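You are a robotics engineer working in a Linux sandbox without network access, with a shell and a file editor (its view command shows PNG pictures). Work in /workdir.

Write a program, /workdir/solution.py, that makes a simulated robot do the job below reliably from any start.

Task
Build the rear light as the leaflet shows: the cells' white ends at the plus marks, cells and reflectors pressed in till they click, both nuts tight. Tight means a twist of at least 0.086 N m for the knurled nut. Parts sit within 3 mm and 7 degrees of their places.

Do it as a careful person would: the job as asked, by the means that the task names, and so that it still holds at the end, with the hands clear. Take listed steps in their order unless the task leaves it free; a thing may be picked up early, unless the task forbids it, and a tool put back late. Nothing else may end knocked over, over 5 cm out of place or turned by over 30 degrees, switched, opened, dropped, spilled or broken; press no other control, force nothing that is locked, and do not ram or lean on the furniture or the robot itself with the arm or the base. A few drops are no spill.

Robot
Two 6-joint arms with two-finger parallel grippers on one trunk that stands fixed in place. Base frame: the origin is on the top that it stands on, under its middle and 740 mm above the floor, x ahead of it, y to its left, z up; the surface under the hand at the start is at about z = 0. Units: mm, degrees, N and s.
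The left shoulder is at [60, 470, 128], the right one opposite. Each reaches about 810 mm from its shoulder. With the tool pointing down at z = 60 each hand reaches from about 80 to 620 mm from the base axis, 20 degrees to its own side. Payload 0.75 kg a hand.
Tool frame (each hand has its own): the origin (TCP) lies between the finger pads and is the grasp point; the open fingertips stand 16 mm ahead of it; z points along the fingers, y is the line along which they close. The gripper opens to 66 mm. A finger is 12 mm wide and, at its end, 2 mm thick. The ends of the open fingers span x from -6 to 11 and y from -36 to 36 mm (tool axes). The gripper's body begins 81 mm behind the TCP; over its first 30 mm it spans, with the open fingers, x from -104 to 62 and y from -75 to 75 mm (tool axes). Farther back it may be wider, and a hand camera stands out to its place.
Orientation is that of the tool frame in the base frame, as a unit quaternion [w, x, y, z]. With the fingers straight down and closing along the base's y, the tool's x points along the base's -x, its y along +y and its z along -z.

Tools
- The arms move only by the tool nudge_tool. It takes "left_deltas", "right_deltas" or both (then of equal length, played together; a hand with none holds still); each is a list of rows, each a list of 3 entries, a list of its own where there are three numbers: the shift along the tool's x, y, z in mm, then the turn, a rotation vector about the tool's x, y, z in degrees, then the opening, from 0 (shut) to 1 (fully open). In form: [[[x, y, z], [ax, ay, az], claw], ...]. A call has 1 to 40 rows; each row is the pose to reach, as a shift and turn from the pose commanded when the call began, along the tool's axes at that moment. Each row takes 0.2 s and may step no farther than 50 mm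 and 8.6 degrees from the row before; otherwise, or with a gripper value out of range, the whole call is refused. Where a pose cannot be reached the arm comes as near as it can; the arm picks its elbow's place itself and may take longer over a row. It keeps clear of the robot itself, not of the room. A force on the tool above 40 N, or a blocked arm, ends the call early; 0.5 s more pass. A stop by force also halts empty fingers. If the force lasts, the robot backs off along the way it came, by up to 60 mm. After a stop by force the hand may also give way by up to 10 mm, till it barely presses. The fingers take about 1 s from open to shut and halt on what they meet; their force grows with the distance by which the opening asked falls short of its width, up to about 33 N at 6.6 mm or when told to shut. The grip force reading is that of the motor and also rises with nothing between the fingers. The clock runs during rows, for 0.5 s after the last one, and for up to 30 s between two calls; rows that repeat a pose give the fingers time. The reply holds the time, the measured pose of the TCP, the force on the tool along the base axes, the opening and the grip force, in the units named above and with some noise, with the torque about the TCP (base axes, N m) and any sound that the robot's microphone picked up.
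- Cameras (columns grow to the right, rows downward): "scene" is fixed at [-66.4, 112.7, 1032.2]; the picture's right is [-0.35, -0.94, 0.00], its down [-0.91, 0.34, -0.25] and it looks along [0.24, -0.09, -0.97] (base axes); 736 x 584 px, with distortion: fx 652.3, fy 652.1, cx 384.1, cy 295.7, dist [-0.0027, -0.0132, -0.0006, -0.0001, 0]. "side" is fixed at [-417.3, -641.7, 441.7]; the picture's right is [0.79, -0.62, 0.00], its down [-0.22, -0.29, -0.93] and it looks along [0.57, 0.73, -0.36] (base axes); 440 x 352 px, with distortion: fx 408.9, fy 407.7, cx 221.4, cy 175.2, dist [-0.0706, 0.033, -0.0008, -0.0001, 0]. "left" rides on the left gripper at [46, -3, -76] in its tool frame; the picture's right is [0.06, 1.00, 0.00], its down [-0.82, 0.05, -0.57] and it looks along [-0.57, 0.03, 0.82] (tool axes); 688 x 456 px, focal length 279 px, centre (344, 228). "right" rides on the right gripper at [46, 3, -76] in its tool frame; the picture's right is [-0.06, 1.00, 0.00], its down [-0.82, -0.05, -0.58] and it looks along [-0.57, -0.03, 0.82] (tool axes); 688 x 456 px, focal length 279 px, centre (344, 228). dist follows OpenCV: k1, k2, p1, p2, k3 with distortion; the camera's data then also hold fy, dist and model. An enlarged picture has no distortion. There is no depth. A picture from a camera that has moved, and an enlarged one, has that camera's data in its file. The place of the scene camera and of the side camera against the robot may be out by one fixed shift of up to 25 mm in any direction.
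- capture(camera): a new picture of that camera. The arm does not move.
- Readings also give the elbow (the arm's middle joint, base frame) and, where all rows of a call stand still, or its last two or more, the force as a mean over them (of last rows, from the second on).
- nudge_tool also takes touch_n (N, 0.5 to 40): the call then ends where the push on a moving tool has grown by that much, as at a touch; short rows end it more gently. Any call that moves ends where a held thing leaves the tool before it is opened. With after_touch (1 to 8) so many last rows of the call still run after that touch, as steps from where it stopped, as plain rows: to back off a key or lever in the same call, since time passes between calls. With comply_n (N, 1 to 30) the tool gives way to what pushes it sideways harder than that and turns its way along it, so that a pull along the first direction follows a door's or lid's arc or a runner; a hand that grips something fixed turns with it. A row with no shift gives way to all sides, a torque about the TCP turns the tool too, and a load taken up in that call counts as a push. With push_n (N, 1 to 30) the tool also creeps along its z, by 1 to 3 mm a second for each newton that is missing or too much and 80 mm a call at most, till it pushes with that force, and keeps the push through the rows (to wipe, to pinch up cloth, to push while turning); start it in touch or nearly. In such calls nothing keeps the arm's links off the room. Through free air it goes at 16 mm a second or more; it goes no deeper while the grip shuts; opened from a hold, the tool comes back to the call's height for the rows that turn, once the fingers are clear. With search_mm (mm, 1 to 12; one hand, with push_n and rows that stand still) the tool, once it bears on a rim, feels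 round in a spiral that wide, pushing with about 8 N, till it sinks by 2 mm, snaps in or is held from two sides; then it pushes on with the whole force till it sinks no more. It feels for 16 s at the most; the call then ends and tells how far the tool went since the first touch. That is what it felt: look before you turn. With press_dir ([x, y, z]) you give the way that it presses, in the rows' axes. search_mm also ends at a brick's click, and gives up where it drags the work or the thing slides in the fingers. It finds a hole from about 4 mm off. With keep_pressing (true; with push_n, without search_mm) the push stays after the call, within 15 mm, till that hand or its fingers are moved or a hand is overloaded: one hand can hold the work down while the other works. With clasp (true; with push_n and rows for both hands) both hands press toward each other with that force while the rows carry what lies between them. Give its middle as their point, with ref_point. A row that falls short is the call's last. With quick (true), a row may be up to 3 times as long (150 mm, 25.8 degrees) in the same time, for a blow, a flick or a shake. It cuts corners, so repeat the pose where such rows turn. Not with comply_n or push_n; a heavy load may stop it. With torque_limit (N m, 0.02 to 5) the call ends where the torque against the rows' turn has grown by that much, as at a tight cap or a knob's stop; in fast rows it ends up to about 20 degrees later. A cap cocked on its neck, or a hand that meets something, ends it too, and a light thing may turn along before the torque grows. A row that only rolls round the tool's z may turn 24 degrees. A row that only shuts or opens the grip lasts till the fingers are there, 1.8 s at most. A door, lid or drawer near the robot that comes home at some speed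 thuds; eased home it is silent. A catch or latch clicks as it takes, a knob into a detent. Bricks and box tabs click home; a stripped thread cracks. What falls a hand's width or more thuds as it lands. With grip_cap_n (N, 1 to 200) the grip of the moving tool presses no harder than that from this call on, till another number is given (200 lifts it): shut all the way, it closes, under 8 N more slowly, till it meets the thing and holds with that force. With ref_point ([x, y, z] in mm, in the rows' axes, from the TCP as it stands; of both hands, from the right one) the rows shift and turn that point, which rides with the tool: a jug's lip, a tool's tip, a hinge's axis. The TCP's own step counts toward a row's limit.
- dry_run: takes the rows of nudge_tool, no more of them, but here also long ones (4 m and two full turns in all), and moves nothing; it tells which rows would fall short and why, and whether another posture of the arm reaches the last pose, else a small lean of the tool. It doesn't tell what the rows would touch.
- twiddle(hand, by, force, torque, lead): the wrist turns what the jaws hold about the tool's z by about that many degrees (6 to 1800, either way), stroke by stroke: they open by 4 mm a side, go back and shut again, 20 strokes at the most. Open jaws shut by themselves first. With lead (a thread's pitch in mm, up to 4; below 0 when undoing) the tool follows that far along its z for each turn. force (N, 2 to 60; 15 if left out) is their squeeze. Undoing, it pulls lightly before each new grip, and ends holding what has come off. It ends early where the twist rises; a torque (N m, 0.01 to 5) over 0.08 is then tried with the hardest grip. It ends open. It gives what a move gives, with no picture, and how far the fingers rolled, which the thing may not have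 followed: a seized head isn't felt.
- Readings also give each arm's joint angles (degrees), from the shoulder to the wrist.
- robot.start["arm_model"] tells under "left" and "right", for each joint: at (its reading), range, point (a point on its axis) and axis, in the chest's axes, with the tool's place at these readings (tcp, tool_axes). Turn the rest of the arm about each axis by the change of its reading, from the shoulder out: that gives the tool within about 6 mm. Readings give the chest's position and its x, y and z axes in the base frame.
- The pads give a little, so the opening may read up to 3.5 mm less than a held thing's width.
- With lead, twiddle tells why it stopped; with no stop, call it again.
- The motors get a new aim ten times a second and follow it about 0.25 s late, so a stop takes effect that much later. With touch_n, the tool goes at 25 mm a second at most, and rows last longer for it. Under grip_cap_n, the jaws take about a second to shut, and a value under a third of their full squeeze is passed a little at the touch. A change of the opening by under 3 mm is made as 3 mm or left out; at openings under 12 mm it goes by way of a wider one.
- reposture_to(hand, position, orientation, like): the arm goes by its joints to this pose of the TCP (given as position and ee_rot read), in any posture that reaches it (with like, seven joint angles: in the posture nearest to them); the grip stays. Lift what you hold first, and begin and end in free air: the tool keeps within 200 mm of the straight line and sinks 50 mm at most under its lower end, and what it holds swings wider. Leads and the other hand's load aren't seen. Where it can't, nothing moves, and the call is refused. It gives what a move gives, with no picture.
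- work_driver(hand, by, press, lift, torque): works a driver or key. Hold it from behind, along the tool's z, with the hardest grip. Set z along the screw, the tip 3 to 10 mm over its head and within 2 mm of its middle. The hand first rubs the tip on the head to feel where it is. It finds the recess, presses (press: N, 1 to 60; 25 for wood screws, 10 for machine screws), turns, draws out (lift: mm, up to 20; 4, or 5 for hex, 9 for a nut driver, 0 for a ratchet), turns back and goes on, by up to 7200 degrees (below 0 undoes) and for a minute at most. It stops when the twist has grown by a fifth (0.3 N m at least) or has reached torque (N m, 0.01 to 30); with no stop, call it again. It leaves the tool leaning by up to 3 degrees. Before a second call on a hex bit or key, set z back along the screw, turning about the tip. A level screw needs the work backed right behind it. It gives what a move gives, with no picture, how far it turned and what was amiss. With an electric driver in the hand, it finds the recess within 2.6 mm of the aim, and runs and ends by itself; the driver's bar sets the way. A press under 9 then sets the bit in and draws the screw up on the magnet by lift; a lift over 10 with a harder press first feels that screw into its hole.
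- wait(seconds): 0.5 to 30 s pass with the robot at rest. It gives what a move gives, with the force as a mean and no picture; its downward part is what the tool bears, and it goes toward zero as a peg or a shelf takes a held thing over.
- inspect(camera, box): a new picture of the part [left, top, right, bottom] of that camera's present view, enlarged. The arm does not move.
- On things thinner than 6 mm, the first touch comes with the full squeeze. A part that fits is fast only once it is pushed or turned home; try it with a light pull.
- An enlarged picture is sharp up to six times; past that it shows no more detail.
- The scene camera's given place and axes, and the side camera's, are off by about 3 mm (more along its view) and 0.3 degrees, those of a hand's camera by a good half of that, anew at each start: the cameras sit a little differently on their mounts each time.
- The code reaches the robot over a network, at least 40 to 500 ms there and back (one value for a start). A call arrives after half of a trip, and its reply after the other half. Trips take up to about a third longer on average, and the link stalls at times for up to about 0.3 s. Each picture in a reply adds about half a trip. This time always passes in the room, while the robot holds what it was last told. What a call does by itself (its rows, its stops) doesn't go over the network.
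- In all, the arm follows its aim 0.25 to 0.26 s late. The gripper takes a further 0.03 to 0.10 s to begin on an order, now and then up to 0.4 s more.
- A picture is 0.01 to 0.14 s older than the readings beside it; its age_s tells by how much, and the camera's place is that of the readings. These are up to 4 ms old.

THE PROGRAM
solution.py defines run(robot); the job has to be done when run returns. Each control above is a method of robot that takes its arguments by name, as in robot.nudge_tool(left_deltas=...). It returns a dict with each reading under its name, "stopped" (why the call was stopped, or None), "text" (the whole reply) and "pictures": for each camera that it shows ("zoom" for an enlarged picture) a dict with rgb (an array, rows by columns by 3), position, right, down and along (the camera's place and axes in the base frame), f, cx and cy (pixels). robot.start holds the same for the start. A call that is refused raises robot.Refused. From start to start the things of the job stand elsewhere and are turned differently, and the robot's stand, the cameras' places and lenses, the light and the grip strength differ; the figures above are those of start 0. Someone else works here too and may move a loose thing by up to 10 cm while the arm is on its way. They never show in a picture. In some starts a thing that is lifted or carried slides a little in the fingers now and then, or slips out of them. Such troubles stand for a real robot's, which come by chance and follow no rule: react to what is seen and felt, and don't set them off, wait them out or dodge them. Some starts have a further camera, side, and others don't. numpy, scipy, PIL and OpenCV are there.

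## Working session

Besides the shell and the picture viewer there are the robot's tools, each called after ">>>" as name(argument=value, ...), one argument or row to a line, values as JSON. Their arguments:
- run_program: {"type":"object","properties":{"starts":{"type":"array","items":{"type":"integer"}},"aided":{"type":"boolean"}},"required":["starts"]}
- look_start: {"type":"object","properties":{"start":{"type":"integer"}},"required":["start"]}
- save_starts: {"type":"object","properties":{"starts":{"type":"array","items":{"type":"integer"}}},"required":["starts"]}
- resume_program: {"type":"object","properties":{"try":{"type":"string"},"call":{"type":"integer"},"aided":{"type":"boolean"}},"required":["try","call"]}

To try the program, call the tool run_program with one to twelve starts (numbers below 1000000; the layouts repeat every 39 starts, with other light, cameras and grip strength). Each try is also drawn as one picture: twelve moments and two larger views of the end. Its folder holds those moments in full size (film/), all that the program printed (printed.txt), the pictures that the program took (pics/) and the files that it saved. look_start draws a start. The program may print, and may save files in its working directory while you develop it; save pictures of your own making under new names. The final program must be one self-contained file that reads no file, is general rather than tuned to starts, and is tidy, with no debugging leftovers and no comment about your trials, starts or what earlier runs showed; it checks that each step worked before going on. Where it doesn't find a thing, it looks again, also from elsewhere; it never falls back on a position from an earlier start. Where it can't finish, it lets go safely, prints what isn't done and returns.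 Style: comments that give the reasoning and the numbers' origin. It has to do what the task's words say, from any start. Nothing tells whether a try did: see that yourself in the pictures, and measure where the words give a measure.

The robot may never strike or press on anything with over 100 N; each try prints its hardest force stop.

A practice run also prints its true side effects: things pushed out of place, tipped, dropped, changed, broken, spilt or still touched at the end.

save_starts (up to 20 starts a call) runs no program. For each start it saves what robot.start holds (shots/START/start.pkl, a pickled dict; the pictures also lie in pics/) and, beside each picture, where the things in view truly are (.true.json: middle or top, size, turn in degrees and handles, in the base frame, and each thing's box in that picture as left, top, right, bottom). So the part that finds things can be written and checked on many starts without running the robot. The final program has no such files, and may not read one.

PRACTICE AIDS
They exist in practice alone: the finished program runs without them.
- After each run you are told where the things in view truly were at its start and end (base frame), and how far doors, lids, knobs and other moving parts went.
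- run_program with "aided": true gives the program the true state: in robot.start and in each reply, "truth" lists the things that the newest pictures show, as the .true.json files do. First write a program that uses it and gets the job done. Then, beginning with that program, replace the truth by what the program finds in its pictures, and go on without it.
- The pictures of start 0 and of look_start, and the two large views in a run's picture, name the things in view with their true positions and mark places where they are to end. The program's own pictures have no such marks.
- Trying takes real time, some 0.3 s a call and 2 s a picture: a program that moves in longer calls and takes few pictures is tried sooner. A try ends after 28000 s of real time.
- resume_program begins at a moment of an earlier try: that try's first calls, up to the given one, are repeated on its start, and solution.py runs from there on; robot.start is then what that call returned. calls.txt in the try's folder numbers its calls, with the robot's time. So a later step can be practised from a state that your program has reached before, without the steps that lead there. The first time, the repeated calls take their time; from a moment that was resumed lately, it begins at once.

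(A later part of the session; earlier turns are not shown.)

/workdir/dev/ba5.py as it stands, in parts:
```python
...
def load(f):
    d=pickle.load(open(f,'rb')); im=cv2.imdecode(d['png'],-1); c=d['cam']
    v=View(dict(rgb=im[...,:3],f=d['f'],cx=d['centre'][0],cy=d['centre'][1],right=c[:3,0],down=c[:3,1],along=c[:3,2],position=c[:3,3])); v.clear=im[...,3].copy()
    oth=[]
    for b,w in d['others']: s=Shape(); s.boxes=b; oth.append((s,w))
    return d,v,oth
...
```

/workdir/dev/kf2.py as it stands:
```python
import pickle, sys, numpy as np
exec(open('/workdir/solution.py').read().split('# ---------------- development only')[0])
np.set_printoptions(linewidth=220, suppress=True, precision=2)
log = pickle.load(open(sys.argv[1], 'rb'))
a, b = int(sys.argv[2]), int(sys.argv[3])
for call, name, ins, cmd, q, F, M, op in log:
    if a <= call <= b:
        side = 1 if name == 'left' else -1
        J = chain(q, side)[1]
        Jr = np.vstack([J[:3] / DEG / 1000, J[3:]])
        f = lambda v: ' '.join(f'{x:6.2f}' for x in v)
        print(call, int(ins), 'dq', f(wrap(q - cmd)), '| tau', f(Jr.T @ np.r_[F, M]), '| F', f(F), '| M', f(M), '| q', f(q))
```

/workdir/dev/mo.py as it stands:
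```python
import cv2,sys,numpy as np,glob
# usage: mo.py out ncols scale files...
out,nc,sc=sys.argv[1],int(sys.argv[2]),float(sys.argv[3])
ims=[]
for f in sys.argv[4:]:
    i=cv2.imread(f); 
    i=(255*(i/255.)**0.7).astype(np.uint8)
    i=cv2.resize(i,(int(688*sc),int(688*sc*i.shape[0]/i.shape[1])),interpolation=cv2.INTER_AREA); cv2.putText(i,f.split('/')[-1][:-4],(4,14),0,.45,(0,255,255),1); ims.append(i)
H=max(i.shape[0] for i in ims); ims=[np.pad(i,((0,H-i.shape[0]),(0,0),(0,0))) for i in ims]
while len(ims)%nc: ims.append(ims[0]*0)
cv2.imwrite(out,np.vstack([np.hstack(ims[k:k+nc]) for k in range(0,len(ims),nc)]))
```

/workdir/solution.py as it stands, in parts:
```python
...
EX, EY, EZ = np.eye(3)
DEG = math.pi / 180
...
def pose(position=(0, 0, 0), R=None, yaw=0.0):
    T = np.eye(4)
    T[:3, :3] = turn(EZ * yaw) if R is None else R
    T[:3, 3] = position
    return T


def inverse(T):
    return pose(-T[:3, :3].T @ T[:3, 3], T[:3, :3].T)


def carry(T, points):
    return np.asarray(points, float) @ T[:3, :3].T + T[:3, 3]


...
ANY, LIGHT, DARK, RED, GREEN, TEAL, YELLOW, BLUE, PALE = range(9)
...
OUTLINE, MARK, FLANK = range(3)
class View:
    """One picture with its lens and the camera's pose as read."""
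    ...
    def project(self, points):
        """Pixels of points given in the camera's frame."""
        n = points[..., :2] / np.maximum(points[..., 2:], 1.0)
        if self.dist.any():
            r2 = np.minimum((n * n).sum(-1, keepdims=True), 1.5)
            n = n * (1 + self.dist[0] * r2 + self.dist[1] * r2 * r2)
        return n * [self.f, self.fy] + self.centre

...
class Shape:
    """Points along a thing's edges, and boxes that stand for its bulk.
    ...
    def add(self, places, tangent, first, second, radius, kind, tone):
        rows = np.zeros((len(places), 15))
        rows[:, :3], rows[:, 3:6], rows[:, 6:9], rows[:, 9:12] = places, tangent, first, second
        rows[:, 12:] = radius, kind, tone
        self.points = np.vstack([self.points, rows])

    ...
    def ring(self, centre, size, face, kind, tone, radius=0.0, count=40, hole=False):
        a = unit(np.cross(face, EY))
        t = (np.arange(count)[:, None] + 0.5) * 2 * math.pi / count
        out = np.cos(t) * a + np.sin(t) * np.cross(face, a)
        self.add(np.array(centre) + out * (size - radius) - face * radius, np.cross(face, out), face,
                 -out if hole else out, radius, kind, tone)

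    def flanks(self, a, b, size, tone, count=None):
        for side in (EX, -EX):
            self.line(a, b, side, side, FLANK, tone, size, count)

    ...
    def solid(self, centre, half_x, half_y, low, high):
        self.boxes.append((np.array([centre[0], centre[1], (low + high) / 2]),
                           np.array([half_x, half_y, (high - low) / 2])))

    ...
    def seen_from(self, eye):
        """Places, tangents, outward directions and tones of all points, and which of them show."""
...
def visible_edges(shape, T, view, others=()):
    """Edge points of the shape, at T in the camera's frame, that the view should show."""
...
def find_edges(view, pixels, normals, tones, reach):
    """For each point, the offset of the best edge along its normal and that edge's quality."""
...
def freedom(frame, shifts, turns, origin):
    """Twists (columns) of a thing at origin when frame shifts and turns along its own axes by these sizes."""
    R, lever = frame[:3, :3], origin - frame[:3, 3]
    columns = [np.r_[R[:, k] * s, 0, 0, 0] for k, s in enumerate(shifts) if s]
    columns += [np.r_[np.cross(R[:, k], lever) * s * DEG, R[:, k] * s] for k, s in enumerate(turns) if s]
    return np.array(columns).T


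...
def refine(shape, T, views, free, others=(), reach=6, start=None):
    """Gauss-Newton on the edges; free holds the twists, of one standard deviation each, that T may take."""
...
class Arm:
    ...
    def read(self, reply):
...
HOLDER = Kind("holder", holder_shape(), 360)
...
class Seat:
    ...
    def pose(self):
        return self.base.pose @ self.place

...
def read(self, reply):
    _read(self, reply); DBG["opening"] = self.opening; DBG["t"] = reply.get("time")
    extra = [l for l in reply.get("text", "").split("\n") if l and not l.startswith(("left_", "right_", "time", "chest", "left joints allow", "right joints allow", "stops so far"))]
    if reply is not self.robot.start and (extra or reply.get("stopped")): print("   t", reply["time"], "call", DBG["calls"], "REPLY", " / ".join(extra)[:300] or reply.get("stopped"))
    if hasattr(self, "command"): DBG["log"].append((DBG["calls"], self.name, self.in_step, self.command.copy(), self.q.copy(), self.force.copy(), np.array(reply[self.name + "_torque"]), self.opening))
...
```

View /tmp/m.png

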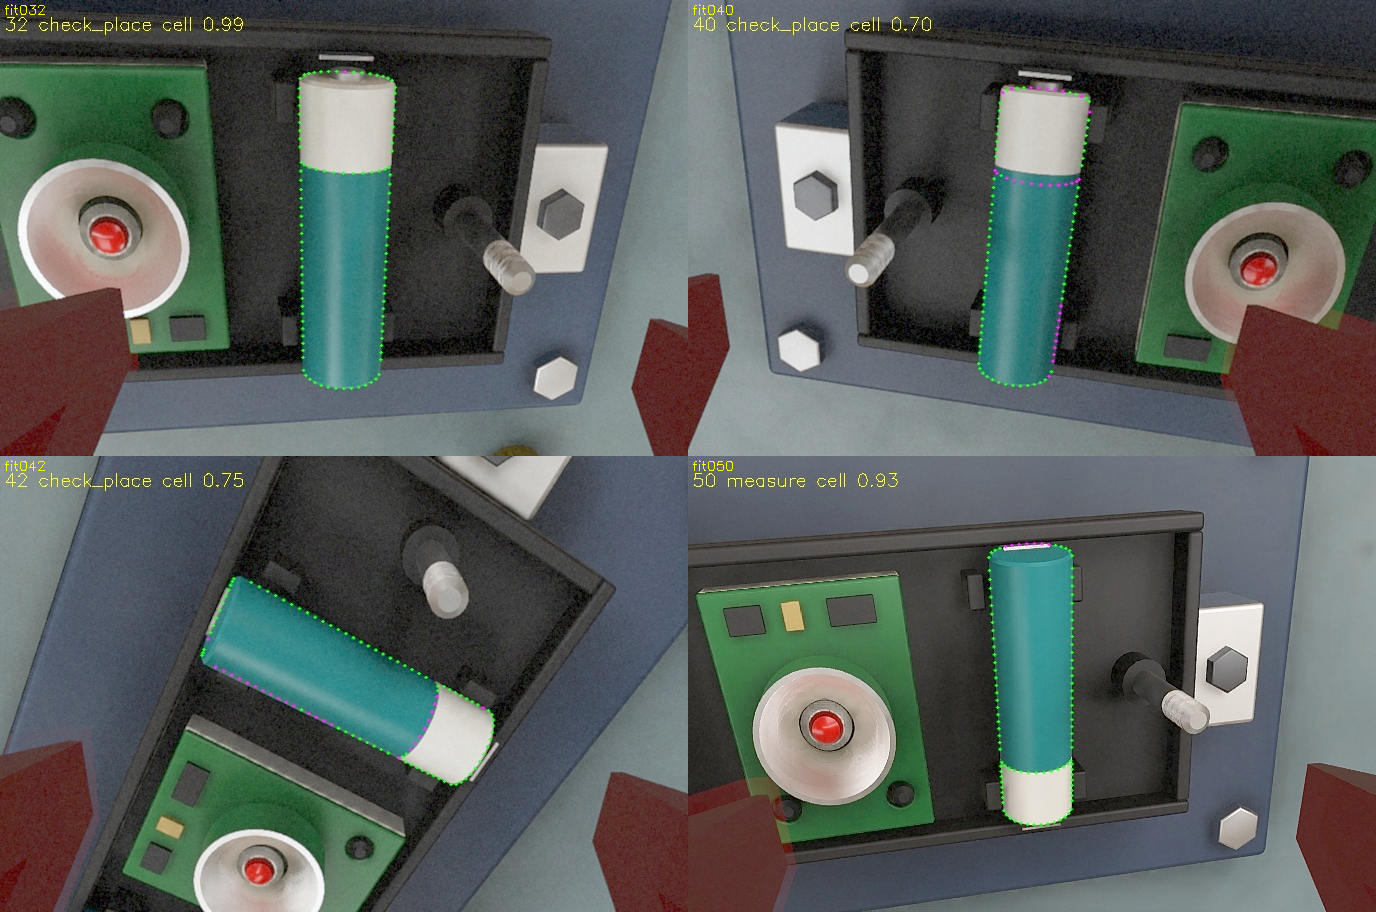

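```bash
cd /workdir && python3 dev/kf2.py runs/027_start5/log.pkl 718 736 | cut -c1-220; sed -n 718,736p runs/027_start5/calls.txt | tr '\n' ';'; echo; python3 dev/kf2.py runs/027_start17/log.pkl 108 124 | cut -c1-220; cat src/b_vision.py
```

```text
718 1 dq   0.01   2.26   0.22   0.01   0.22  -0.16 | tau  -0.07   2.67   0.99  -0.10  -0.69  -0.01 | F   1.10  -2.10  -5.90 | M  -0.20  -0.17  -0.01 | q  66.32  26.63  70.21  -0.29  81.44 148.10
719 1 dq  -0.01   0.12   1.04   0.19   0.12   0.11 | tau   0.04   0.74   2.98   0.08   1.81   0.01 | F  -5.80  -4.30  -4.20 | M  -0.22   0.28   0.01 | q -34.72 -12.42  99.97  -0.71  91.56 -35.40
720 1 dq  -0.02   1.11  -0.27   0.12  -0.08  -0.08 | tau  -0.04  -0.33  -2.40  -0.01  -1.76   0.04 | F   3.60   6.50  -1.60 | M   0.29  -0.06  -0.03 | q  64.24 -26.26 144.82  -2.97  59.77  57.00
724 1 dq   0.68   0.18  -0.62  -0.23   0.94   0.83 | tau   0.22  -0.94  -2.00  -0.05  -0.32  -0.08 | F   0.50   2.60   5.10 | M  -0.24   0.02   0.07 | q  63.87 -21.91 148.34  -2.83  52.04  56.80
725 1 dq   0.33   0.06  -0.31   0.29   0.52   0.03 | tau   0.13  -0.94  -1.59  -0.12   0.01  -0.09 | F   0.30   1.10   5.90 | M  -0.28   0.05   0.08 | q  63.19 -21.27 149.55  -2.81  49.71  55.50
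726 1 dq   0.44  -0.19  -0.14  -0.04   0.47   0.58 | tau  -0.01  -0.82  -1.29   0.15   0.15   0.08 | F  -0.10   0.70   5.70 | M  -0.24   0.22  -0.09 | q  64.00 -20.88 149.73  -3.30  49.11  56.90
727 1 dq   0.50   0.11  -0.20  -0.16   0.39   0.33 | tau   0.21  -0.71  -1.45  -0.01  -0.10  -0.04 | F   0.00   2.00   4.40 | M  -0.31   0.03   0.03 | q  63.70 -19.79 149.82  -2.90  48.21  56.30
728 1 dq   0.24   0.24  -0.32  -0.06   0.60   0.49 | tau  -0.12  -0.69  -1.63   0.06  -0.26   0.10 | F   1.30   2.20   3.80 | M  -0.21   0.18  -0.11 | q  63.28 -19.40 150.07  -3.32  47.65  56.40
729 1 dq   0.19   0.26  -0.31  -0.42   0.37   0.45 | tau   0.18  -0.84  -1.32  -0.10   0.04  -0.08 | F  -0.10   1.00   5.30 | M  -0.28   0.00   0.07 | q  63.75 -18.95 150.50  -3.24  46.33  56.20
730 1 dq  -0.00   0.15  -0.17   0.15   0.29  -0.35 | tau   0.30  -0.67  -0.90   0.05   0.24  -0.09 | F  -1.00   0.60   5.10 | M  -0.30   0.09   0.08 | q  63.59 -18.49 150.92  -2.71  45.41  55.50
731 1 dq  -0.11   0.37  -0.29   0.22   0.18  -0.45 | tau  -0.01  -0.96  -1.74  -0.12  -0.13  -0.03 | F   1.10   1.70   5.50 | M  -0.30   0.09   0.02 | q  63.55 -17.06 151.37  -2.73  43.52  55.60
732 1 dq  -0.15   0.28  -0.35   0.28   0.26  -0.48 | tau   0.05  -0.77  -1.28  -0.04  -0.06  -0.03 | F   0.50   1.20   4.50 | M  -0.22   0.09   0.02 | q  63.55 -16.40 151.64  -2.73  42.53  55.70
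733 1 dq  -0.16   0.26  -0.39   0.28   0.45  -0.18 | tau  -0.12  -1.41  -1.63   0.10   0.10   0.09 | F   0.15  -0.08   8.19 | M  -0.08   0.19  -0.09 | q  63.55 -16.42 151.60  -2.74  42.71  56.00
734 0 dq   0.00   0.50   0.50   0.00  -0.00   0.00 | tau  -0.20  -0.09  -0.12   0.04   0.20   0.10 | F   0.42  -0.28   1.55 | M  -0.15   0.14  -0.10 | q  63.55 -16.42 151.60  -2.74  42.71  56.00
735 0 dq   0.01   0.45   0.51   0.11  -0.03  -0.30 | tau   0.07  -0.05   0.58  -0.08   0.31  -0.06 | F  -1.06  -1.87   0.86 | M   0.06  -0.13   0.06 | q  63.56 -16.47 151.60  -2.63  42.68  55.70
736 0 dq  -0.13   0.94   1.10   0.32  -0.21  -0.65 | tau   0.12   1.19   1.78  -0.04  -0.04  -0.07 | F  -0.50  -0.40  -7.10 | M   0.15  -0.18   0.07 | q  63.41 -22.25 148.65  -2.29  51.20  55.20
718 1069.6 s nudge_tool;719 1075.6 s nudge_tool;720 1081.0 s nudge_tool;721 1081.0 s capture;722 1081.4 s inspect;723 1081.8 s dry_run;724 1082.7 s nudge_tool;725 1083.5 s nudge_tool;726 1084.9 s nudge_tool;727 1085.7 s nudge_tool;728 1086.4 s nudge_tool;729 1087.2 s nudge_tool;730 1088.0 s nudge_tool;731 1089.2 s nudge_tool;732 1090.2 s nudge_tool;733 1091.2 s nudge_tool;734 1091.9 s nudge_tool;735 1092.9 s nudge_tool;736 1094.9 s nudge_tool;
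108 1 dq   0.04   1.38  -0.01   0.01   0.41  -0.10 | tau   0.23   0.84   1.38   0.24   0.99  -0.01 | F  -2.00   3.80  -0.70 | M   0.08   0.19   0.00 | q  68.31  45.65  52.21  -1.10  83.34  69.70
109 1 dq   0.04   1.40  -0.07   0.01   0.44  -0.10 | tau   0.03   1.08   1.93  -0.08   1.25   0.05 | F  -2.81   6.58  -1.32 | M  -0.11  -0.19   0.04 | q  68.31  45.67  52.16  -1.10  83.37  69.70
110 1 dq   0.04   2.32   0.88   0.01  -0.42  -0.10 | tau  -0.18   3.50   1.30  -0.02  -0.82   0.02 | F   1.10  -1.90  -7.20 | M  -0.34  -0.12   0.01 | q  68.31  44.76  48.83  -1.10  87.35  69.70
111 1 dq   0.05   2.24   1.05   0.02  -0.50  -0.10 | tau  -0.08   3.78   1.46   0.02  -0.80   0.01 | F   1.00  -2.10  -7.60 | M  -0.30  -0.10   0.00 | q  68.32  44.54  46.94  -1.09  89.48  69.70
112 1 dq  -0.00   0.67   0.45   0.10   0.02  -0.10 | tau  -0.09  -0.15   0.96  -0.09   1.21   0.01 | F  -1.80   4.80   0.90 | M   0.20   0.01   0.01 | q  68.27  44.48  46.16  -1.01  90.07  69.70
113 1 dq  -0.24   0.63  -0.48   0.15   0.34  -0.10 | tau   0.09  -1.36  -1.12  -0.05  -0.23  -0.00 | F   0.90  -2.70   2.90 | M   0.33   0.05   0.00 | q  68.48  44.56  46.26  -1.01  89.89  69.70
116 1 dq   3.49  24.53 -35.02   0.70  11.45  61.05 | tau  -0.25   1.52   4.60  -0.22   3.30  -0.03 | F  -5.30  15.00  -1.30 | M   0.17  -0.09  -0.03 | q  68.94  34.86  66.24  -0.99  79.25  44.10
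117 0 dq   0.07   1.22   0.40  -0.01   0.01   0.00 | tau   0.10  -0.61  -0.95  -0.07  -0.41  -0.02 | F   0.91  -2.77   1.26 | M   0.19  -0.02  -0.02 | q  69.01  34.94  66.14  -1.00  79.27  44.10
118 0 dq   0.06   1.21   0.41  -0.01   0.02   0.00 | tau   0.04  -0.35  -0.71  -0.09  -0.35  -0.02 | F   0.87  -2.34   0.74 | M   0.17  -0.03  -0.02 | q  69.00  34.93  66.15  -1.00  79.28  44.10
119 0 dq   0.08   3.10   0.37   0.09  -0.18  -0.17 | tau   0.04   3.52   1.52  -0.11  -0.69  -0.01 | F   0.50  -1.40  -7.60 | M  -0.29  -0.26  -0.02 | q  69.02  34.93  61.92  -0.89  84.15  44.40
120 0 dq   0.05   2.11   0.29   0.18   0.14  -0.17 | tau   0.45   1.31  -2.25   0.20  -2.64   0.01 | F   4.20 -13.20  -2.70 | M   0.10   0.08   0.01 | q  68.99  33.93  61.84  -0.80  84.47  44.40
121 1 dq   0.22   1.68  -0.13   0.17   0.51   0.05 | tau  -0.29   0.03  -3.80  -0.09  -2.33   0.02 | F   6.30 -11.90  -0.30 | M   0.29   0.22   0.03 | q  65.67  11.50 101.12  -1.51  68.32 -16.90
122 1 dq   0.06   0.22  -0.15  -0.01   0.43  -0.14 | tau   0.05  -2.11  -1.71  -0.07   0.11  -0.04 | F   0.50  -1.20   6.10 | M   0.33   0.11  -0.03 | q  65.51  12.73 102.65  -1.69  65.52 -16.80
# ----------------------------------------------------------------------------------------
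# Vision: a thing's pose is found by laying its known edges onto the edges in a picture.
# ----------------------------------------------------------------------------------------
# A tone is a mix of log R, G, B that is higher on a thing than beside it. Steps in it do not
# depend on exposure or colour cast. ANY takes a step of either sign.
ANY, LIGHT, DARK, RED, GREEN, TEAL, YELLOW, BLUE, PALE = range(9)
TONES = np.array([[0, 0, 0], [.33, .34, .33], [-.33, -.34, -.33], [1, -.7, -.3], [-.6, 1, -.4],
                  [-1, .6, .4], [.4, .6, -1], [-.5, -1.5, 2], [.2, 0, .8]], np.float32)
OUTLINE, MARK, FLANK = range(3)


class View:
    """One picture with its lens and the camera's pose as read."""

    def __init__(self, picture, hidden=()):
        self.rgb = np.asarray(picture["rgb"])
        self.f, self.centre = float(picture["f"]), np.array([picture["cx"], picture["cy"]])
        self.dist = np.array(picture.get("dist", [0] * 5), float)
        self.fy = float(picture.get("fy", self.f))
        u, _, vt = np.linalg.svd(np.array([picture[k] for k in ("right", "down", "along")], float).T)
        self.pose = pose(picture["position"], u @ vt)
        self.size = np.array(self.rgb.shape[1::-1])
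        self.smooth = cv2.GaussianBlur(self.rgb.astype(np.float32), (0, 0), 0.7)
        self.clear = np.ones(self.rgb.shape[:2], np.uint8)
        for outline in hidden:
            cv2.fillPoly(self.clear, [np.round(self.project(outline)).astype(np.int32)], 0)

    def project(self, points):
        """Pixels of points given in the camera's frame."""
        n = points[..., :2] / np.maximum(points[..., 2:], 1.0)
        if self.dist.any():
            r2 = np.minimum((n * n).sum(-1, keepdims=True), 1.5)
            n = n * (1 + self.dist[0] * r2 + self.dist[1] * r2 * r2)
        return n * [self.f, self.fy] + self.centre

    def shows(self, pixels, margin=3):
        inside = ((pixels >= margin) & (pixels < self.size - 1 - margin)).all(-1)
        at = np.clip(np.round(pixels), 0, self.size - 1).astype(int)
        return inside & (self.clear[at[..., 1], at[..., 0]] > 0)

    def colours(self, pixels):
        flat = pixels.reshape(len(pixels), -1, 2).astype(np.float32)
        found = cv2.remap(self.smooth, flat, None, cv2.INTER_LINEAR, borderMode=cv2.BORDER_REPLICATE)
        return found.reshape(pixels.shape[:-1] + (3,))


class Shape:
    """Points along a thing's edges, and boxes that stand for its bulk.

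    An OUTLINE point lies on a rounded edge between two faces and counts while just one of them
    faces the camera. A MARK is a border on one face. A FLANK lies on a cylinder's axis and
    stands for one of its two sides. Each has the direction that leads off the thing.
    """

    def __init__(self, rough=0.2):
        self.points = np.zeros((0, 15))     # place, tangent, two normals, radius, kind, tone
        self.boxes = []
        self.rough = rough                  # how far the true edges may stray from these

    def add(self, places, tangent, first, second, radius, kind, tone):
        rows = np.zeros((len(places), 15))
        rows[:, :3], rows[:, 3:6], rows[:, 6:9], rows[:, 9:12] = places, tangent, first, second
        rows[:, 12:] = radius, kind, tone
        self.points = np.vstack([self.points, rows])

    def line(self, a, b, first, second, kind, tone, radius=0.0, count=None):
        a, b = np.array(a, float), np.array(b, float)
        count = count or int(np.clip(round(norm(b - a) / 1.5), 2, 36))
        along = (np.arange(count)[:, None] + 0.8) / (count + 0.6)
        self.add(a + along * (b - a), unit(b - a), first, second, radius, kind, tone)

    def ring(self, centre, size, face, kind, tone, radius=0.0, count=40, hole=False):
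        a = unit(np.cross(face, EY))
        t = (np.arange(count)[:, None] + 0.5) * 2 * math.pi / count
        out = np.cos(t) * a + np.sin(t) * np.cross(face, a)
        self.add(np.array(centre) + out * (size - radius) - face * radius, np.cross(face, out), face,
                 -out if hole else out, radius, kind, tone)

    def flanks(self, a, b, size, tone, count=None):
        for side in (EX, -EX):
            self.line(a, b, side, side, FLANK, tone, size, count)

    def border(self, corners, z, kind, tone, radius=0.0, face=EZ, count=None):
        """The sides of a level polygon whose corners run anticlockwise."""
        corners = np.c_[corners, np.full(len(corners), z)]
        for a, b in zip(corners, np.roll(corners, -1, 0)):
            out = unit(np.cross(b - a, EZ))
            inward = (out + face) * radius
            self.line(a - inward, b - inward, face, out, kind, tone, radius, count)

    def band(self, corners, z, tone, count):
        """The lower end of a colour on the sides of an upright prism."""
        corners = np.c_[corners, np.full(len(corners), z)]
        for a, b in zip(corners, np.roll(corners, -1, 0)):
            self.line(a, b, unit(np.cross(b - a, EZ)), -EZ, MARK, tone, count=count)

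    def uprights(self, half_x, half_y, low, high, tone, radius, count):
        for x, y in rectangle(0, 0, half_x - radius, half_y - radius):
            self.line((x, y, low), (x, y, high), np.sign(x) * EX, np.sign(y) * EY, OUTLINE, tone, radius, count)

    def solid(self, centre, half_x, half_y, low, high):
        self.boxes.append((np.array([centre[0], centre[1], (low + high) / 2]),
                           np.array([half_x, half_y, (high - low) / 2])))

    def round_solid(self, centre, size, low, high):
        for a in (20, 45, 70):
            self.solid(centre, size * math.cos(a * DEG), size * math.sin(a * DEG), low, high)

    def distance(self, points):
        """From each point to the nearest box; below zero inside."""
        centres, halves = np.transpose(self.boxes, (1, 0, 2))
        beyond = np.abs(points[:, None] - centres) - halves
        return (np.linalg.norm(np.maximum(beyond, 0), axis=2) + np.minimum(beyond.max(2), 0)).min(1)

    def hides(self, points, eye, margin):
        """Which of the points lie behind this shape's boxes, grown by margin, as seen from eye."""
        hidden = np.zeros(len(points), bool)
        ray = eye - points
        ray[np.abs(ray) < 1e-6] = 1e-6
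        for centre, half in self.boxes:
            a, b = (centre - half - margin - points) / ray, (centre + half + margin - points) / ray
            enter, leave = np.minimum(a, b).max(1), np.maximum(a, b).min(1)
            hidden |= (enter < leave) & (enter > 0) & (enter < 1)
        return hidden

    def seen_from(self, eye):
        """Places, tangents, outward directions and tones of all points, and which of them show."""
        P = self.points
        kind, first, second = P[:, 13], P[:, 6:9], P[:, 9:12]
        sight = unit(eye - P[:, :3])
        a, b = (sight * first).sum(1), (sight * second).sum(1)
        across = unit(np.cross(P[:, 3:6], sight))
        lean = np.where((kind == MARK)[:, None], second, first + second)
        sign = np.where(kind == FLANK, first[:, 0], np.sign((across * lean).sum(1)))
        out = across * sign[:, None]
        places = P[:, :3] + out * P[:, 12:13]
        shown = np.where(kind == MARK, a > 0.15, (kind == FLANK) | (a * b < 0))
        return places, P[:, 3:6], out, P[:, 14].astype(int), shown & ~self.hides(places, eye, 0.2)


def rectangle(x, y, half_x, half_y):
    return np.array([[1, 1], [-1, 1], [-1, -1], [1, -1]]) * [half_x, half_y] + [x, y]


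def visible_edges(shape, T, view, others=()):
    """Edge points of the shape, at T in the camera's frame, that the view should show."""
    places, tangents, out, tones, shown = shape.seen_from(inverse(T)[:3, 3])
    points = carry(T, places)
    for other, where in others:
        back = inverse(where)
        within = carry(back, points)
        shown &= ~other.hides(within, back[:3, 3], 0.8) & (other.distance(within) > -0.7)
    pixels = view.project(points)
    shown &= view.shows(pixels) & (points[:, 2] > 20)
    index = np.flatnonzero(shown)
    points, pixels = points[index], pixels[index]
    along = unit(view.project(points + 0.1 * tangents[index] @ T[:3, :3].T) - pixels)
    normals = along[:, ::-1] * [1, -1]
    outward = view.project(points + 0.1 * out[index] @ T[:3, :3].T) - pixels
    normals *= np.where((normals * outward).sum(1, keepdims=True) < 0, -1, 1)
    return places[index], pixels, normals, tones[index], index


def edge_profiles(view, pixels, normals, tones, reach):
    """How much each place within reach pixels across an edge looks like it (0 to 1), and the step."""
    steps = np.arange(-reach - 2, reach + 3)[None, :, None, None]
    beside = np.array([-1.5, 0, 1.5])[None, None, :, None]
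    n = normals[:, None, None, :]
    rgb = view.colours(pixels[:, None, None, :] + n * steps + n[..., ::-1] * [1, -1] * beside).mean(2)
    size = np.linalg.norm(rgb[:, :-2] - rgb[:, 2:], axis=2)
    log = np.log(rgb + 20)                   # the 20 keeps the grain in dark places small
    drop = log[:, :-2] - log[:, 2:]
    signed = np.einsum("nkc,nc->nk", drop, TONES[tones])
    signed = np.where((tones == ANY)[:, None], np.linalg.norm(drop, axis=2) * 0.6, signed)
    signed = np.maximum(signed - 0.02, 0)
    return signed / (signed + 0.12), size


def find_edges(view, pixels, normals, tones, reach):
    """For each point, the offset of the best edge along its normal and that edge's quality."""
    quality, size = edge_profiles(view, pixels, normals, tones, reach)
    before, here, after = size[:, :-2], size[:, 1:-1], size[:, 2:]
    offsets = np.arange(-reach, reach + 1)
    score = quality[:, 1:-1] * ((here >= before) & (here > after))
    best = (score * np.exp(-0.7 * (offsets / reach) ** 2)).argmax(1)
    at = np.arange(len(best)), best
    fine = 0.5 * (before[at] - after[at]) / np.minimum(before[at] - 2 * here[at] + after[at], -1e-6)
    return offsets[best] + np.clip(fine, -0.5, 0.5), score[at]


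def freedom(frame, shifts, turns, origin):
    """Twists (columns) of a thing at origin when frame shifts and turns along its own axes by these sizes."""
    R, lever = frame[:3, :3], origin - frame[:3, 3]
    columns = [np.r_[R[:, k] * s, 0, 0, 0] for k, s in enumerate(shifts) if s]
    columns += [np.r_[np.cross(R[:, k], lever) * s * DEG, R[:, k] * s] for k, s in enumerate(turns) if s]
    return np.array(columns).T


def pixel_slopes(view, T, places, normals):
    """Pixels along each normal per unit of a twist of T."""
    points = carry(T, places)
    z = points[:, 2:]
    slope = np.c_[normals, -(normals * points[:, :2] / z).sum(1)] * view.f / z
    return np.c_[slope, np.cross(points - T[:3, 3], slope) * DEG]


class Fit:
    """A pose in the camera's frame with its covariance, the share and number of edge points that
    agree with it, and how many standard deviations it lies from what was expected."""

    def __init__(self, T, share=0.0, count=0, strain=0.0, information=0.0):
        self.pose, self.share, self.count, self.strain = T, share, count, strain
        # Neighbouring points err alike, so they count for a quarter each.
        self.covariance = np.linalg.inv(information / 4 + np.eye(6) * 1e-4)


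def refine(shape, T, views, free, others=(), reach=6, start=None):
    """Gauss-Newton on the edges; free holds the twists, of one standard deviation each, that T may take."""
    z = np.zeros(free.shape[1]) if start is None else np.array(start, float)
    fit, slack = Fit(T), max(1.2, shape.rough * views[0].f / max(T[2, 3], 50))      # in pixels
    for width in (reach, reach, reach * 0.6, reach * 0.4, 0, 0):
        width = int(max(width, slack + 1))
        now = displaced(T, free @ z)
        slopes, offsets, weights = [], [], []
        for view in views:
            places, pixels, normals, tones, _ = visible_edges(shape, now, view, others)
            if len(places):
                offset, quality = find_edges(view, pixels, normals, tones, width)
                slopes.append(pixel_slopes(view, now, places, normals))
                offsets.append(offset)
                weights.append(quality)
        if sum(map(len, offsets)) < 8:
            return Fit(T)
        slopes, e, quality = np.vstack(slopes), np.concatenate(offsets), np.concatenate(weights)
        J, step = slopes @ free, np.zeros_like(z)
        for scale in np.geomspace(width * 0.5, max(width * 0.15, slack / 2), 5):
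            w = quality / (1 + ((e - J @ step) / scale) ** 2) ** 2 / max(scale, 1.0) ** 2
            H = J.T @ (J * w[:, None]) + np.eye(len(z))
            step = np.linalg.solve(H, J.T @ (w * e) - z)
        z += step
        agree = (np.abs(e - J @ step) < slack) & (quality > 0.25)
        fit = Fit(displaced(T, free @ z), agree.mean(), int(agree.sum()), norm(z), slopes.T @ (slopes * w[:, None]))
    return fit


def gradients(rgb, width):
    """The fall of log colour over so many pixels, to the right and downward."""
    log = cv2.GaussianBlur(np.log(rgb + 20), (0, 0), width * 0.4)
    return cv2.Sobel(log, -1, 1, 0, scale=-width / 8), cv2.Sobel(log, -1, 0, 1, scale=-width / 8)


def likeness(drop, tone):
    """From -1 to 1: how much a fall of log colour is like an edge of this tone."""
    signed = np.linalg.norm(drop, axis=-1) * 0.6 if tone == ANY else drop @ TONES[tone]
    return signed / (np.abs(signed) + 0.12)


def search(shape, T, views, free, others=(), keep=4):
    """Like refine, but from afar: slides the edges over the first view and refines the best matches."""
    view = views[0]
    places, pixels, normals, tones, _ = visible_edges(shape, T, view, others)
    if len(places) < 8:
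        return Fit(T)
    every = max(1, len(places) // 130)
    places, pixels, normals, tones = places[::every], pixels[::every], normals[::every], tones[::every]
    moves = np.concatenate([pixel_slopes(view, T, places, np.tile(n, (len(places), 1))) @ free
                            for n in np.eye(2)])
    _, spread, axes = np.linalg.svd(moves / math.sqrt(len(places)), full_matrices=False)
    if spread[0] < 2.0:
        return refine(shape, T, views, free, others)
    # A grid out to 2.7 standard deviations along the directions that move the edges most.
    pitch = 3.0
    while np.prod(2 * np.floor(2.7 * spread / pitch) + 1) > 30000:
        pitch *= 1.15
    ranges = [np.arange(-(2.7 * s // pitch), 2.7 * s // pitch + 1) * pitch / max(s, 1e-6) for s in spread]
    grid = np.stack(np.meshgrid(*ranges), -1).reshape(-1, len(spread))
    grid = grid[np.linalg.norm(grid, axis=1) < 3.2] @ axes
    shifted = (moves @ grid.T).reshape(2, len(places), -1) + pixels.T[:, :, None]
    x, y = (np.clip(np.round(shifted[k]), 0, view.size[k] - 1).astype(int) for k in (0, 1))
    window = np.s_[y.min():y.max() + 1, x.min():x.max() + 1]
    (gx, gy), clear = gradients(view.smooth[window], pitch), view.clear[window]
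    x, y, score = x - x.min(), y - y.min(), np.zeros(len(grid))
    for i, (n, tone) in enumerate(zip(normals, tones)):
        score += likeness(gx[y[i], x[i]] * n[0] + gy[y[i], x[i]] * n[1], tone) * clear[y[i], x[i]]
    score = score / len(places) - 0.006 * (grid ** 2).sum(1)
    fits = []
    for _ in range(keep):
        best = score.argmax()
        if score[best] < 0:
            break
        fits.append(refine(shape, T, views, free, others, max(6, 1.5 * pitch), grid[best]))
        score[np.linalg.norm((grid - grid[best]) @ axes.T * spread, axis=1) < 1.7 * pitch] = -1
    return max(fits, key=lambda fit: fit.share * fit.count * (fit.strain < 7), default=Fit(T))


def from_above(view, camera, centre, half, pitch):
    """A square of a level plane, as a camera at the same point would show it looking straight down."""
    count = 2 * math.ceil(half / pitch) + 1
    fine = math.ceil(pitch)
    steps = (np.arange(count * fine) - (count * fine - 1) / 2) * pitch / fine
    points = carry(inverse(camera), centre + steps[None, :, None] * EX - steps[:, None, None] * EY)
    pixels = view.project(points)
    rgb = cv2.resize(view.colours(pixels), (count, count), interpolation=cv2.INTER_AREA)
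    eye = camera[:3, 3] - centre
    flat = View(dict(rgb=rgb, f=eye[2] / pitch, cx=count // 2 + eye[0] / pitch, cy=count // 2 - eye[1] / pitch,
                     position=camera[:3, 3], right=EX, down=-EY, along=-EZ))
    shown = (view.shows(pixels) & (points[..., 2] > 20))[::fine, ::fine]
    return flat, cv2.erode(shown.astype(np.uint8), np.ones((3, 3)))


def likely_poses(shape, height, yaws, pitch, view, camera, middle, half):
    """Slides the shape, standing at this height, over a square of the table. Gives (score, pose) pairs."""
    size = np.linalg.norm(shape.points[:, :2], axis=1).max()
    centre = np.array([*middle, (shape.points[:, 2].max() + shape.points[:, 2].min()) / 2 + height])
    flat, shown = from_above(view, camera, centre, half + 1.2 * size + 20, pitch)
    if not shown.any():
        return []
    gx, gy = (g * shown[..., None] for g in gradients(flat.rgb, 2.0))
    n, maps, scores = math.ceil(half / pitch), {}, []
    for yaw in yaws:
        T = inverse(flat.pose) @ pose((*middle, height), yaw=yaw)
        _, pixels, normals, tones, _ = visible_edges(shape, T, flat)
        every = max(1, len(pixels) // 60)
        pixels = np.clip(np.round(pixels[::every]), n, len(shown) - n - 1).astype(int)
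        total = np.zeros((2 * n + 1, 2 * n + 1), np.float32)
        for (x, y), normal, tone in zip(pixels, normals[::every], tones[::every]):
            key = tone, round(heading(normal) / 22.5) % 16
            if key not in maps:
                maps[key] = likeness(gx * math.cos(key[1] * 22.5 * DEG) + gy * math.sin(key[1] * 22.5 * DEG), tone)
            total += maps[key][y - n:y + n + 1, x - n:x + n + 1]
        scores.append(total / max(len(pixels), 1))
    best, turned = np.max(scores, 0), np.argmax(scores, 0)
    peaks = (best == cv2.dilate(best, np.ones((7, 7)))) & (best > 0.15)
    return [(best[i, j], pose((middle[0] + (j - n) * pitch, middle[1] - (i - n) * pitch, height), yaw=yaws[turned[i, j]]))
            for i, j in zip(*np.nonzero(peaks))]
```

```bash
cd /workdir && python3 -c "
import json
d=json.load(open('shots/8/pics/000_scene.true.json')) if __import__('os').path.exists('shots/8/pics/000_scene.true.json') else None
import glob
print(glob.glob('shots/8/**',recursive=True))
for t in (d or []): print(t)
"; ls dev; grep -h "measure cell\|check_place cell\|check_hand cell" runs/027_start*/printed.txt | cut -c1-130
```

```text
['shots/8/', 'shots/8/start.pkl', 'shots/8/pics', 'shots/8/pics/000_scene.png', 'shots/8/pics/000_left.json', 'shots/8/pics/000_left.png', 'shots/8/pics/000_side.true.json', 'shots/8/pics/000_scene.json', 'shots/8/pics/000_scene.true.json', 'shots/8/pics/000_right.true.json', 'shots/8/pics/000_right.png', 'shots/8/pics/000_left.true.json', 'shots/8/pics/000_side.json', 'shots/8/pics/000_right.json', 'shots/8/pics/000_side.png']
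time_s
things
a.png
b.png
ba0.py
ba1.pkl
ba1.py
ba2.py
ba3.py
ba4.py
ba5.py
build.py
c.png
cal1.py
cal2.py
cal3.py
cal_007_start12.pkl
cal_007_start29.pkl
cal_007_start5.pkl
cams0.pkl
dbg.py
fr1.py
fr2.py
geo.py
head0.py
kf2.py
kfit.py
kin.py
lib0.py
m0.png
m12.png
m16.png
m20.png
m24.png
m28.png
m32.png
m36.png
m4.png
m8.png
mo.py
mont.py
o1.txt
o2.txt
pl0.py
pl1.py
res.py
shapes_p.py
st1.py
st2.py
st3.py
st4.py
sv0.py
sv1.py
t1.py
t2.py
t3.py
t4.py
t5.py
top0.png
top1.png
x1.py
x2.py
x3.py
x4.py
x5.py
x6.py
x_collect.py
x_grip.py
   [23] measure cell share 0.73 n 78 strain 0.5 moved [ 0.57 -0.25 -0.74 -2.46 -0.35  0.24]
   [24] measure cell share 0.98 n 105 strain 0.6 moved [-0.03  0.7  -1.14 -1.47  0.45 -0.81]
   [25] check_hand cell share 1.00 n 77 strain 0.7 moved [ 0.07  0.66 -0.49 -1.35 -0.1  -0.01]
   [26] check_hand cell share 0.99 n 76 strain 0.2 moved [ 0.04  0.05 -0.26  0.41  0.04  0.  ]
   [28] check_hand cell share 0.99 n 76 strain 0.2 moved [-0.01  0.05 -0.1   0.35  0.08 -0.07]
   [29] check_hand cell share 0.99 n 76 strain 0.2 moved [-0.02  0.1  -0.21  0.63  0.07 -0.03]
   [31] check_place cell share 0.94 n 91 strain 1.1 moved [-0.08  1.04 -0.71 -0.29 -0.04  0.03]
   [32] measure cell share 0.97 n 102 strain 1.8 moved [-0.64  2.38 -1.81 -9.46 -0.42 -0.4 ]
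   [33] measure cell share 0.97 n 102 strain 0.8 moved [ 0.1   0.78 -2.11 -1.49  0.1  -0.39]
   [34] check_hand cell share 0.96 n 72 strain 1.1 moved [ 0.1  -1.05 -0.9  -2.13  0.06 -0.36]
   [35] check_hand cell share 0.92 n 68 strain 0.2 moved [ 0.05  0.03 -0.07 -0.03  0.09 -0.11]
   [37] check_hand cell share 0.95 n 71 strain 0.1 moved [-0.01 -0.01 -0.    0.02 -0.04 -0.  ]
   [39] check_place cell share 0.94 n 101 strain 0.8 moved [-0.09  0.62 -0.2   0.7  -0.07  0.15]
   [26] measure cell share 0.98 n 105 strain 0.7 moved [ 0.61  0.08 -1.69 -1.44 -0.29  0.58]
   [27] measure cell share 1.00 n 107 strain 0.8 moved [-0.02  1.22 -1.79 -1.02  0.3  -0.34]
   [28] check_hand cell share 1.00 n 72 strain 0.8 moved [-0.03 -1.17 -0.06  0.22 -0.13  0.14]
   [29] check_hand cell share 0.92 n 65 strain 1.0 moved [ 0.01 -1.    1.14  0.23  0.06 -0.02]
   [31] check_hand cell share 0.99 n 71 strain 0.1 moved [-0.01 -0.02 -0.   -0.04 -0.02  0.05]
   [33] check_place cell share 0.92 n 98 strain 0.6 moved [ 0.46  0.1  -0.29 -0.46  0.02  0.03]
   [40] measure cell share 0.98 n 105 strain 1.8 moved [-1.71  1.37 -3.29  5.59  1.58 -1.64]
   [41] measure cell share 0.97 n 104 strain 1.0 moved [ 0.2   1.12 -1.96  3.86  0.18 -0.07]
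   [42] check_hand cell share 0.99 n 73 strain 0.6 moved [ 0.07 -0.11  0.32  1.02 -0.17  0.35]
   [43] check_hand cell share 1.00 n 75 strain 0.2 moved [ 0.04  0.03 -0.26  0.29  0.03  0.05]
   [45] check_hand cell share 0.99 n 74 strain 0.2 moved [-0.03  0.06 -0.18  0.42  0.1  -0.09]
   [47] check_place cell share 0.95 n 91 strain 1.5 moved [ 0.05  1.14 -1.34 -0.11 -0.   -0.01]
   [23] measure cell share 1.00 n 107 strain 1.2 moved [ 1.26  2.58 -1.48  3.2   0.06  0.22]
   [24] measure cell share 0.98 n 105 strain 0.8 moved [ 0.19  0.8  -1.6   2.77  0.23 -0.04]
   [25] check_hand cell share 0.95 n 69 strain 0.9 moved [ 0.15 -1.28 -0.2  -0.39 -0.01 -0.02]
   [26] check_hand cell share 0.81 n 59 strain 0.1 moved [ 0.02  0.04 -0.15  0.04  0.02  0.08]
   [28] check_hand cell share 0.85 n 62 strain 0.1 moved [ 0.02  0.01 -0.03 -0.01 -0.01  0.12]
   [29] check_hand cell share 0.85 n 61 strain 0.1 moved [-0.02 -0.01  0.03 -0.02 -0.03  0.09]
   [30] check_hand cell share 0.81 n 58 strain 0.1 moved [ 0.01 -0.   -0.01  0.04  0.04 -0.03]
   [32] check_place cell share 0.99 n 106 strain 0.7 moved [ 0.02  0.43 -0.7   0.12  0.03 -0.03]
   [33] measure cell share 0.91 n 97 strain 0.6 moved [-0.7   0.03 -1.25  0.72  0.59 -0.76]
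   [34] measure cell share 0.96 n 103 strain 0.8 moved [ 0.1   1.14 -1.91  0.77 -0.04  0.12]
   [35] check_hand cell share 0.80 n 57 strain 0.7 moved [ 0.1  -0.89  0.45 -0.04  0.07 -0.12]
   [36] check_hand cell share 0.80 n 56 strain 0.8 moved [-0.01 -0.55  0.73  2.28  0.18 -0.05]
   [38] check_hand cell share 1.00 n 71 strain 0.1 moved [ 0.01  0.01 -0.04  0.02 -0.06  0.02]
   [40] check_place cell share 0.70 n 76 strain 1.9 moved [ 0.04  1.37 -1.1  -1.54 -0.79  0.91]
   [42] check_place cell share 0.75 n 79 strain 1.6 moved [ 0.18 -1.07  0.6   0.5   0.6  -2.11]
   [49] measure cell share 0.93 n 100 strain 0.9 moved [-0.31  0.6  -0.68  3.44 -1.27  1.48]
   [50] measure cell share 0.93 n 100 strain 0.2 moved [ 0.04  0.18 -0.36  1.08 -0.09  0.08]
   [51] check_hand cell share 0.16 n 12 strain 2.0 moved [-0.25  2.3   0.96 -0.55  0.04 -0.84]
   [52] check_hand cell share 1.00 n 65 strain 2.5 moved [  0.3    0.09   7.06 -29.01   1.3    0.43]
```

```bash
cd /workdir && python3 -c "
import json
d=json.load(open('shots/8/pics/000_scene.true.json'))
for t in d['things']: print(t)
"; cat dev/build.py; sed -n 1,40p dev/st4.py
```

```text
{'name': 'diode board', 'centre': [412.0, 199.0, 7.0], 'size': [34.0, 46.0, 14.0], 'yaw': -35.0, 'tilt': 0, 'foot_top_z': [0.0, 14.0], 'box': [279, 139, 305, 164]}
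{'name': 'mirror cup', 'centre': [77.0, 51.0, 5.0], 'size': [24.0, 24.0, 10.0], 'yaw': -172.0, 'tilt': 0, 'foot_top_z': [0.0, 11.0], 'box': [325, 308, 331, 320]}
{'name': 'light cover', 'centre': [363.0, -200.0, 11.0], 'size': [144.0, 58.0, 22.0], 'yaw': -58.0, 'tilt': 0, 'foot_top_z': [0.0, 22.0], 'box': [439, 177, 517, 229]}
{'name': 'battery cell', 'centre': [262.0, 196.0, 10.0], 'size': [14.0, 50.0, 14.0], 'yaw': 85.0, 'tilt': 7, 'foot_top_z': [0.0, 20.0], 'box': [268, 200, 282, 226]}
{'name': 'prism reflector', 'centre': [9.0, -256.0, 5.0], 'size': [29.0, 44.0, 10.0], 'yaw': 36.0, 'tilt': 0, 'foot_top_z': [0.0, 10.0], 'box': [467, 367, 496, 392]}
{'name': 'knurled nut', 'centre': [177.0, -85.0, 6.0], 'size': [18.0, 18.0, 11.0], 'yaw': 90.0, 'tilt': 0, 'foot_top_z': [0.0, 11.0], 'box': [400, 272, 410, 283]}
{'name': 'battery cell', 'centre': [413.0, 83.0, 7.0], 'size': [14.0, 50.0, 14.0], 'yaw': 37.0, 'tilt': 0, 'foot_top_z': [0.0, 14.0], 'box': [334, 152, 358, 166]}
{'name': 'prism reflector', 'centre': [193.0, -291.0, 5.0], 'size': [29.0, 44.0, 10.0], 'yaw': 57.0, 'tilt': 0, 'foot_top_z': [0.0, 10.0], 'box': [499, 276, 525, 302]}
{'name': 'knurled nut', 'centre': [157.0, -153.0, 6.0], 'size': [18.0, 18.0, 11.0], 'yaw': -3.0, 'tilt': 0, 'foot_top_z': [0.0, 11.0], 'box': [434, 288, 444, 299]}
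{'name': 'rear light leaflet', 'centre': [585.0, 52.0, 133.0], 'size': [420.0, 193.0, 265.0], 'yaw': -90.0, 'tilt': 0, 'foot_top_z': [0.0, 265.0], 'box': [267, -13, 498, 149]}
import sys,glob
# usage: build.py out files...
open(sys.argv[1],'w').write(''.join(open(f).read() for f in sys.argv[2:]))
import pickle,numpy as np,cv2,sys
out=pickle.load(open(f'/workdir/runs/{sys.argv[1]}/out.pkl','rb'))
F=np.array([o[3] for o in out]); img=np.full((700,1500,3),255,np.uint8)
for k,c in enumerate(((0,0,220),(0,160,0),(220,0,0))):
    P=np.c_[20+np.arange(len(F))*6.3,520-F[:,k]*16].astype(int)
    for i in range(len(P)):
        cv2.circle(img,tuple(P[i]),2,c,-1)
        if i: cv2.line(img,tuple(P[i-1]),tuple(P[i]),c,1)
for i,o in enumerate(out):
    if i==0 or out[i-1][0]!=o[0]: cv2.line(img,(int(17+i*6.3),0),(int(17+i*6.3),700),(150,150,150)); cv2.putText(img,o[0],(int(20+i*6.3),15),0,.5,(0,0,0))
cv2.imwrite('/workdir/dev/a.png',img)
for i in range(1,len(out)):
    d=F[i]-F[i-1]
    if abs(d).max()>.8: print(out[i][0],out[i][1].round(2),out[i][2].round(2),d.round(1))
```

```bash
cd /workdir && cat > dev/lib1.py <<'EOF'
import pickle, sys, numpy as np, cv2
exec(open('/workdir/solution.py').read().split('# ---------------- development only')[0])
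np.set_printoptions(linewidth=220, suppress=True, precision=2)
def load(run, n):
    d = pickle.load(open(f'/workdir/runs/{run}/fit{n:03d}.pkl', 'rb'))
    im = cv2.imdecode(d['png'], -1); c = d['cam']
    v = View(dict(rgb=im[..., :3], f=d['f'], cx=d['centre'][0], cy=d['centre'][1], right=c[:3, 0], down=c[:3, 1], along=c[:3, 2], position=c[:3, 3]))
    v.clear = im[..., 3].copy(); d['view'] = v
    oth = []
    for boxes, w in d['others']:
        s = Shape(); s.boxes = boxes; oth.append((s, w))
    d['others'] = oth
    return d
def overlay(shape, T, view, others=()):
    img = (255 * (view.rgb[:, :, ::-1] / 255.) ** .7).astype(np.uint8)
    places, pixels, normals, tones, _ = visible_edges(shape, T, view, others)
    if len(places):
        o, q = find_edges(view, pixels, normals, tones, 2)
        for p, a, b in zip(pixels, o, q):
            cv2.circle(img, tuple(np.round(p * 8).astype(int)), 8, (0, 255, 0) if abs(a) < 1.2 and b > .25 else (255, 0, 255), -1, cv2.LINE_AA, 3)
    return img
EOF
cat > dev/ce1.py <<'EOF'
exec(open('/workdir/dev/lib1.py').read())
from scipy.optimize import least_squares
def cs(r, rw, a, b, c, r1=0.8, r2=0.85):
    shape = Shape()
    shape.flanks((a+1.5) * EX, (c-.6) * EX, r, TEAL, 24)
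    shape.flanks((c+.9) * EX, (b-.8) * EX, rw, PALE, 8)
    shape.ring(a * EX, r, -EX, OUTLINE, TEAL, r1, 30)
    shape.ring(b * EX, rw, EX, OUTLINE, PALE, r2, 30)
    t = (np.arange(30)[:, None] + 0.5) * 12 * DEG
    out = np.cos(t) * EY + np.sin(t) * EZ
    shape.add(c * EX + rw * out, np.cross(EX, out), out, EX, 0, MARK, TEAL)
    shape.solid((0, 0), 20, 3, -3, 3)
    return shape
for run, h, n, s in (('027_start5', 32, 33, -1), ('027_start17', 30, 31, 1), ('027_start17', 38, 39, -1)):
    H, d = load(run, h), load(run, n); v = d['view']
    Hp = H['pose']
    Hp = refine(HOLDER.shape, Hp, [H['view']], freedom(Hp, (1,1,1),(.3,.3,.3), Hp[:3,3]), H['others']).pose
    print(run, n, 'as fitted', (inverse(Hp) @ d['pose'])[:3, 3], 'camera', inverse(Hp)[:3, 3])
    p = np.array([7.1, 7.15, -25.4, 23.6, 11.8, 38 * s, 0.])
    def mk(p): return cs(*p[:5]), Hp @ pose((0, p[5], 39), yaw=p[6])
    for reach in (12, 8, 4, 3, 3):
        sh, T = mk(p); pl, px, nm, tn, idx = visible_edges(sh, T, v, d['others'])
        o, q = find_edges(v, px, nm, tn, reach); tgt = px + nm * o[:, None]
        def res(p):
            sh, T = mk(p); places = sh.seen_from(inverse(T)[:3, 3])[0][idx]
            return ((v.project(carry(T, places)) - tgt) * nm).sum(1) * q
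        p = least_squares(res, p, loss='cauchy', f_scale=0.5).x
    print('   r, rw, teal end, white end, border, y, yaw', p, 'rms px', np.sqrt(np.mean(res(p)**2)), 'px/mm', v.f / T[2,3])
    cv2.imwrite(f'/tmp/c{n}.png', overlay(*mk(p), v, d['others']))
EOF
python3 dev/ce1.py; python3 dev/mo.py /tmp/m.png 2 1.0 /tmp/c33.png /tmp/c31.png /tmp/c39.png
```

```text
027_start5 33 as fitted [  0.06 -37.76  40.28] camera [-42.51 -17.66 167.85]
   r, rw, teal end, white end, border, y, yaw [  7.11   7.12 -24.64  24.08  12.1  -37.96  -0.  ] rms px 0.14711860717009637 px/mm 5.914903400780385
027_start17 31 as fitted [ 0.52 37.77 42.05] camera [-41.75  17.51 170.49]
   r, rw, teal end, white end, border, y, yaw [  7.19   7.2  -23.71  25.41  13.37  38.25   0.04] rms px 0.1427065908509429 px/mm 5.798702770152709
027_start17 39 as fitted [  0.11 -37.76  41.91] camera [ 49.46 -18.65 167.13]
   r, rw, teal end, white end, border, y, yaw [  7.19   7.22 -26.45  22.73  10.73 -38.2   -0.01] rms px 0.3732718103637579 px/mm 5.9248371729020155
```

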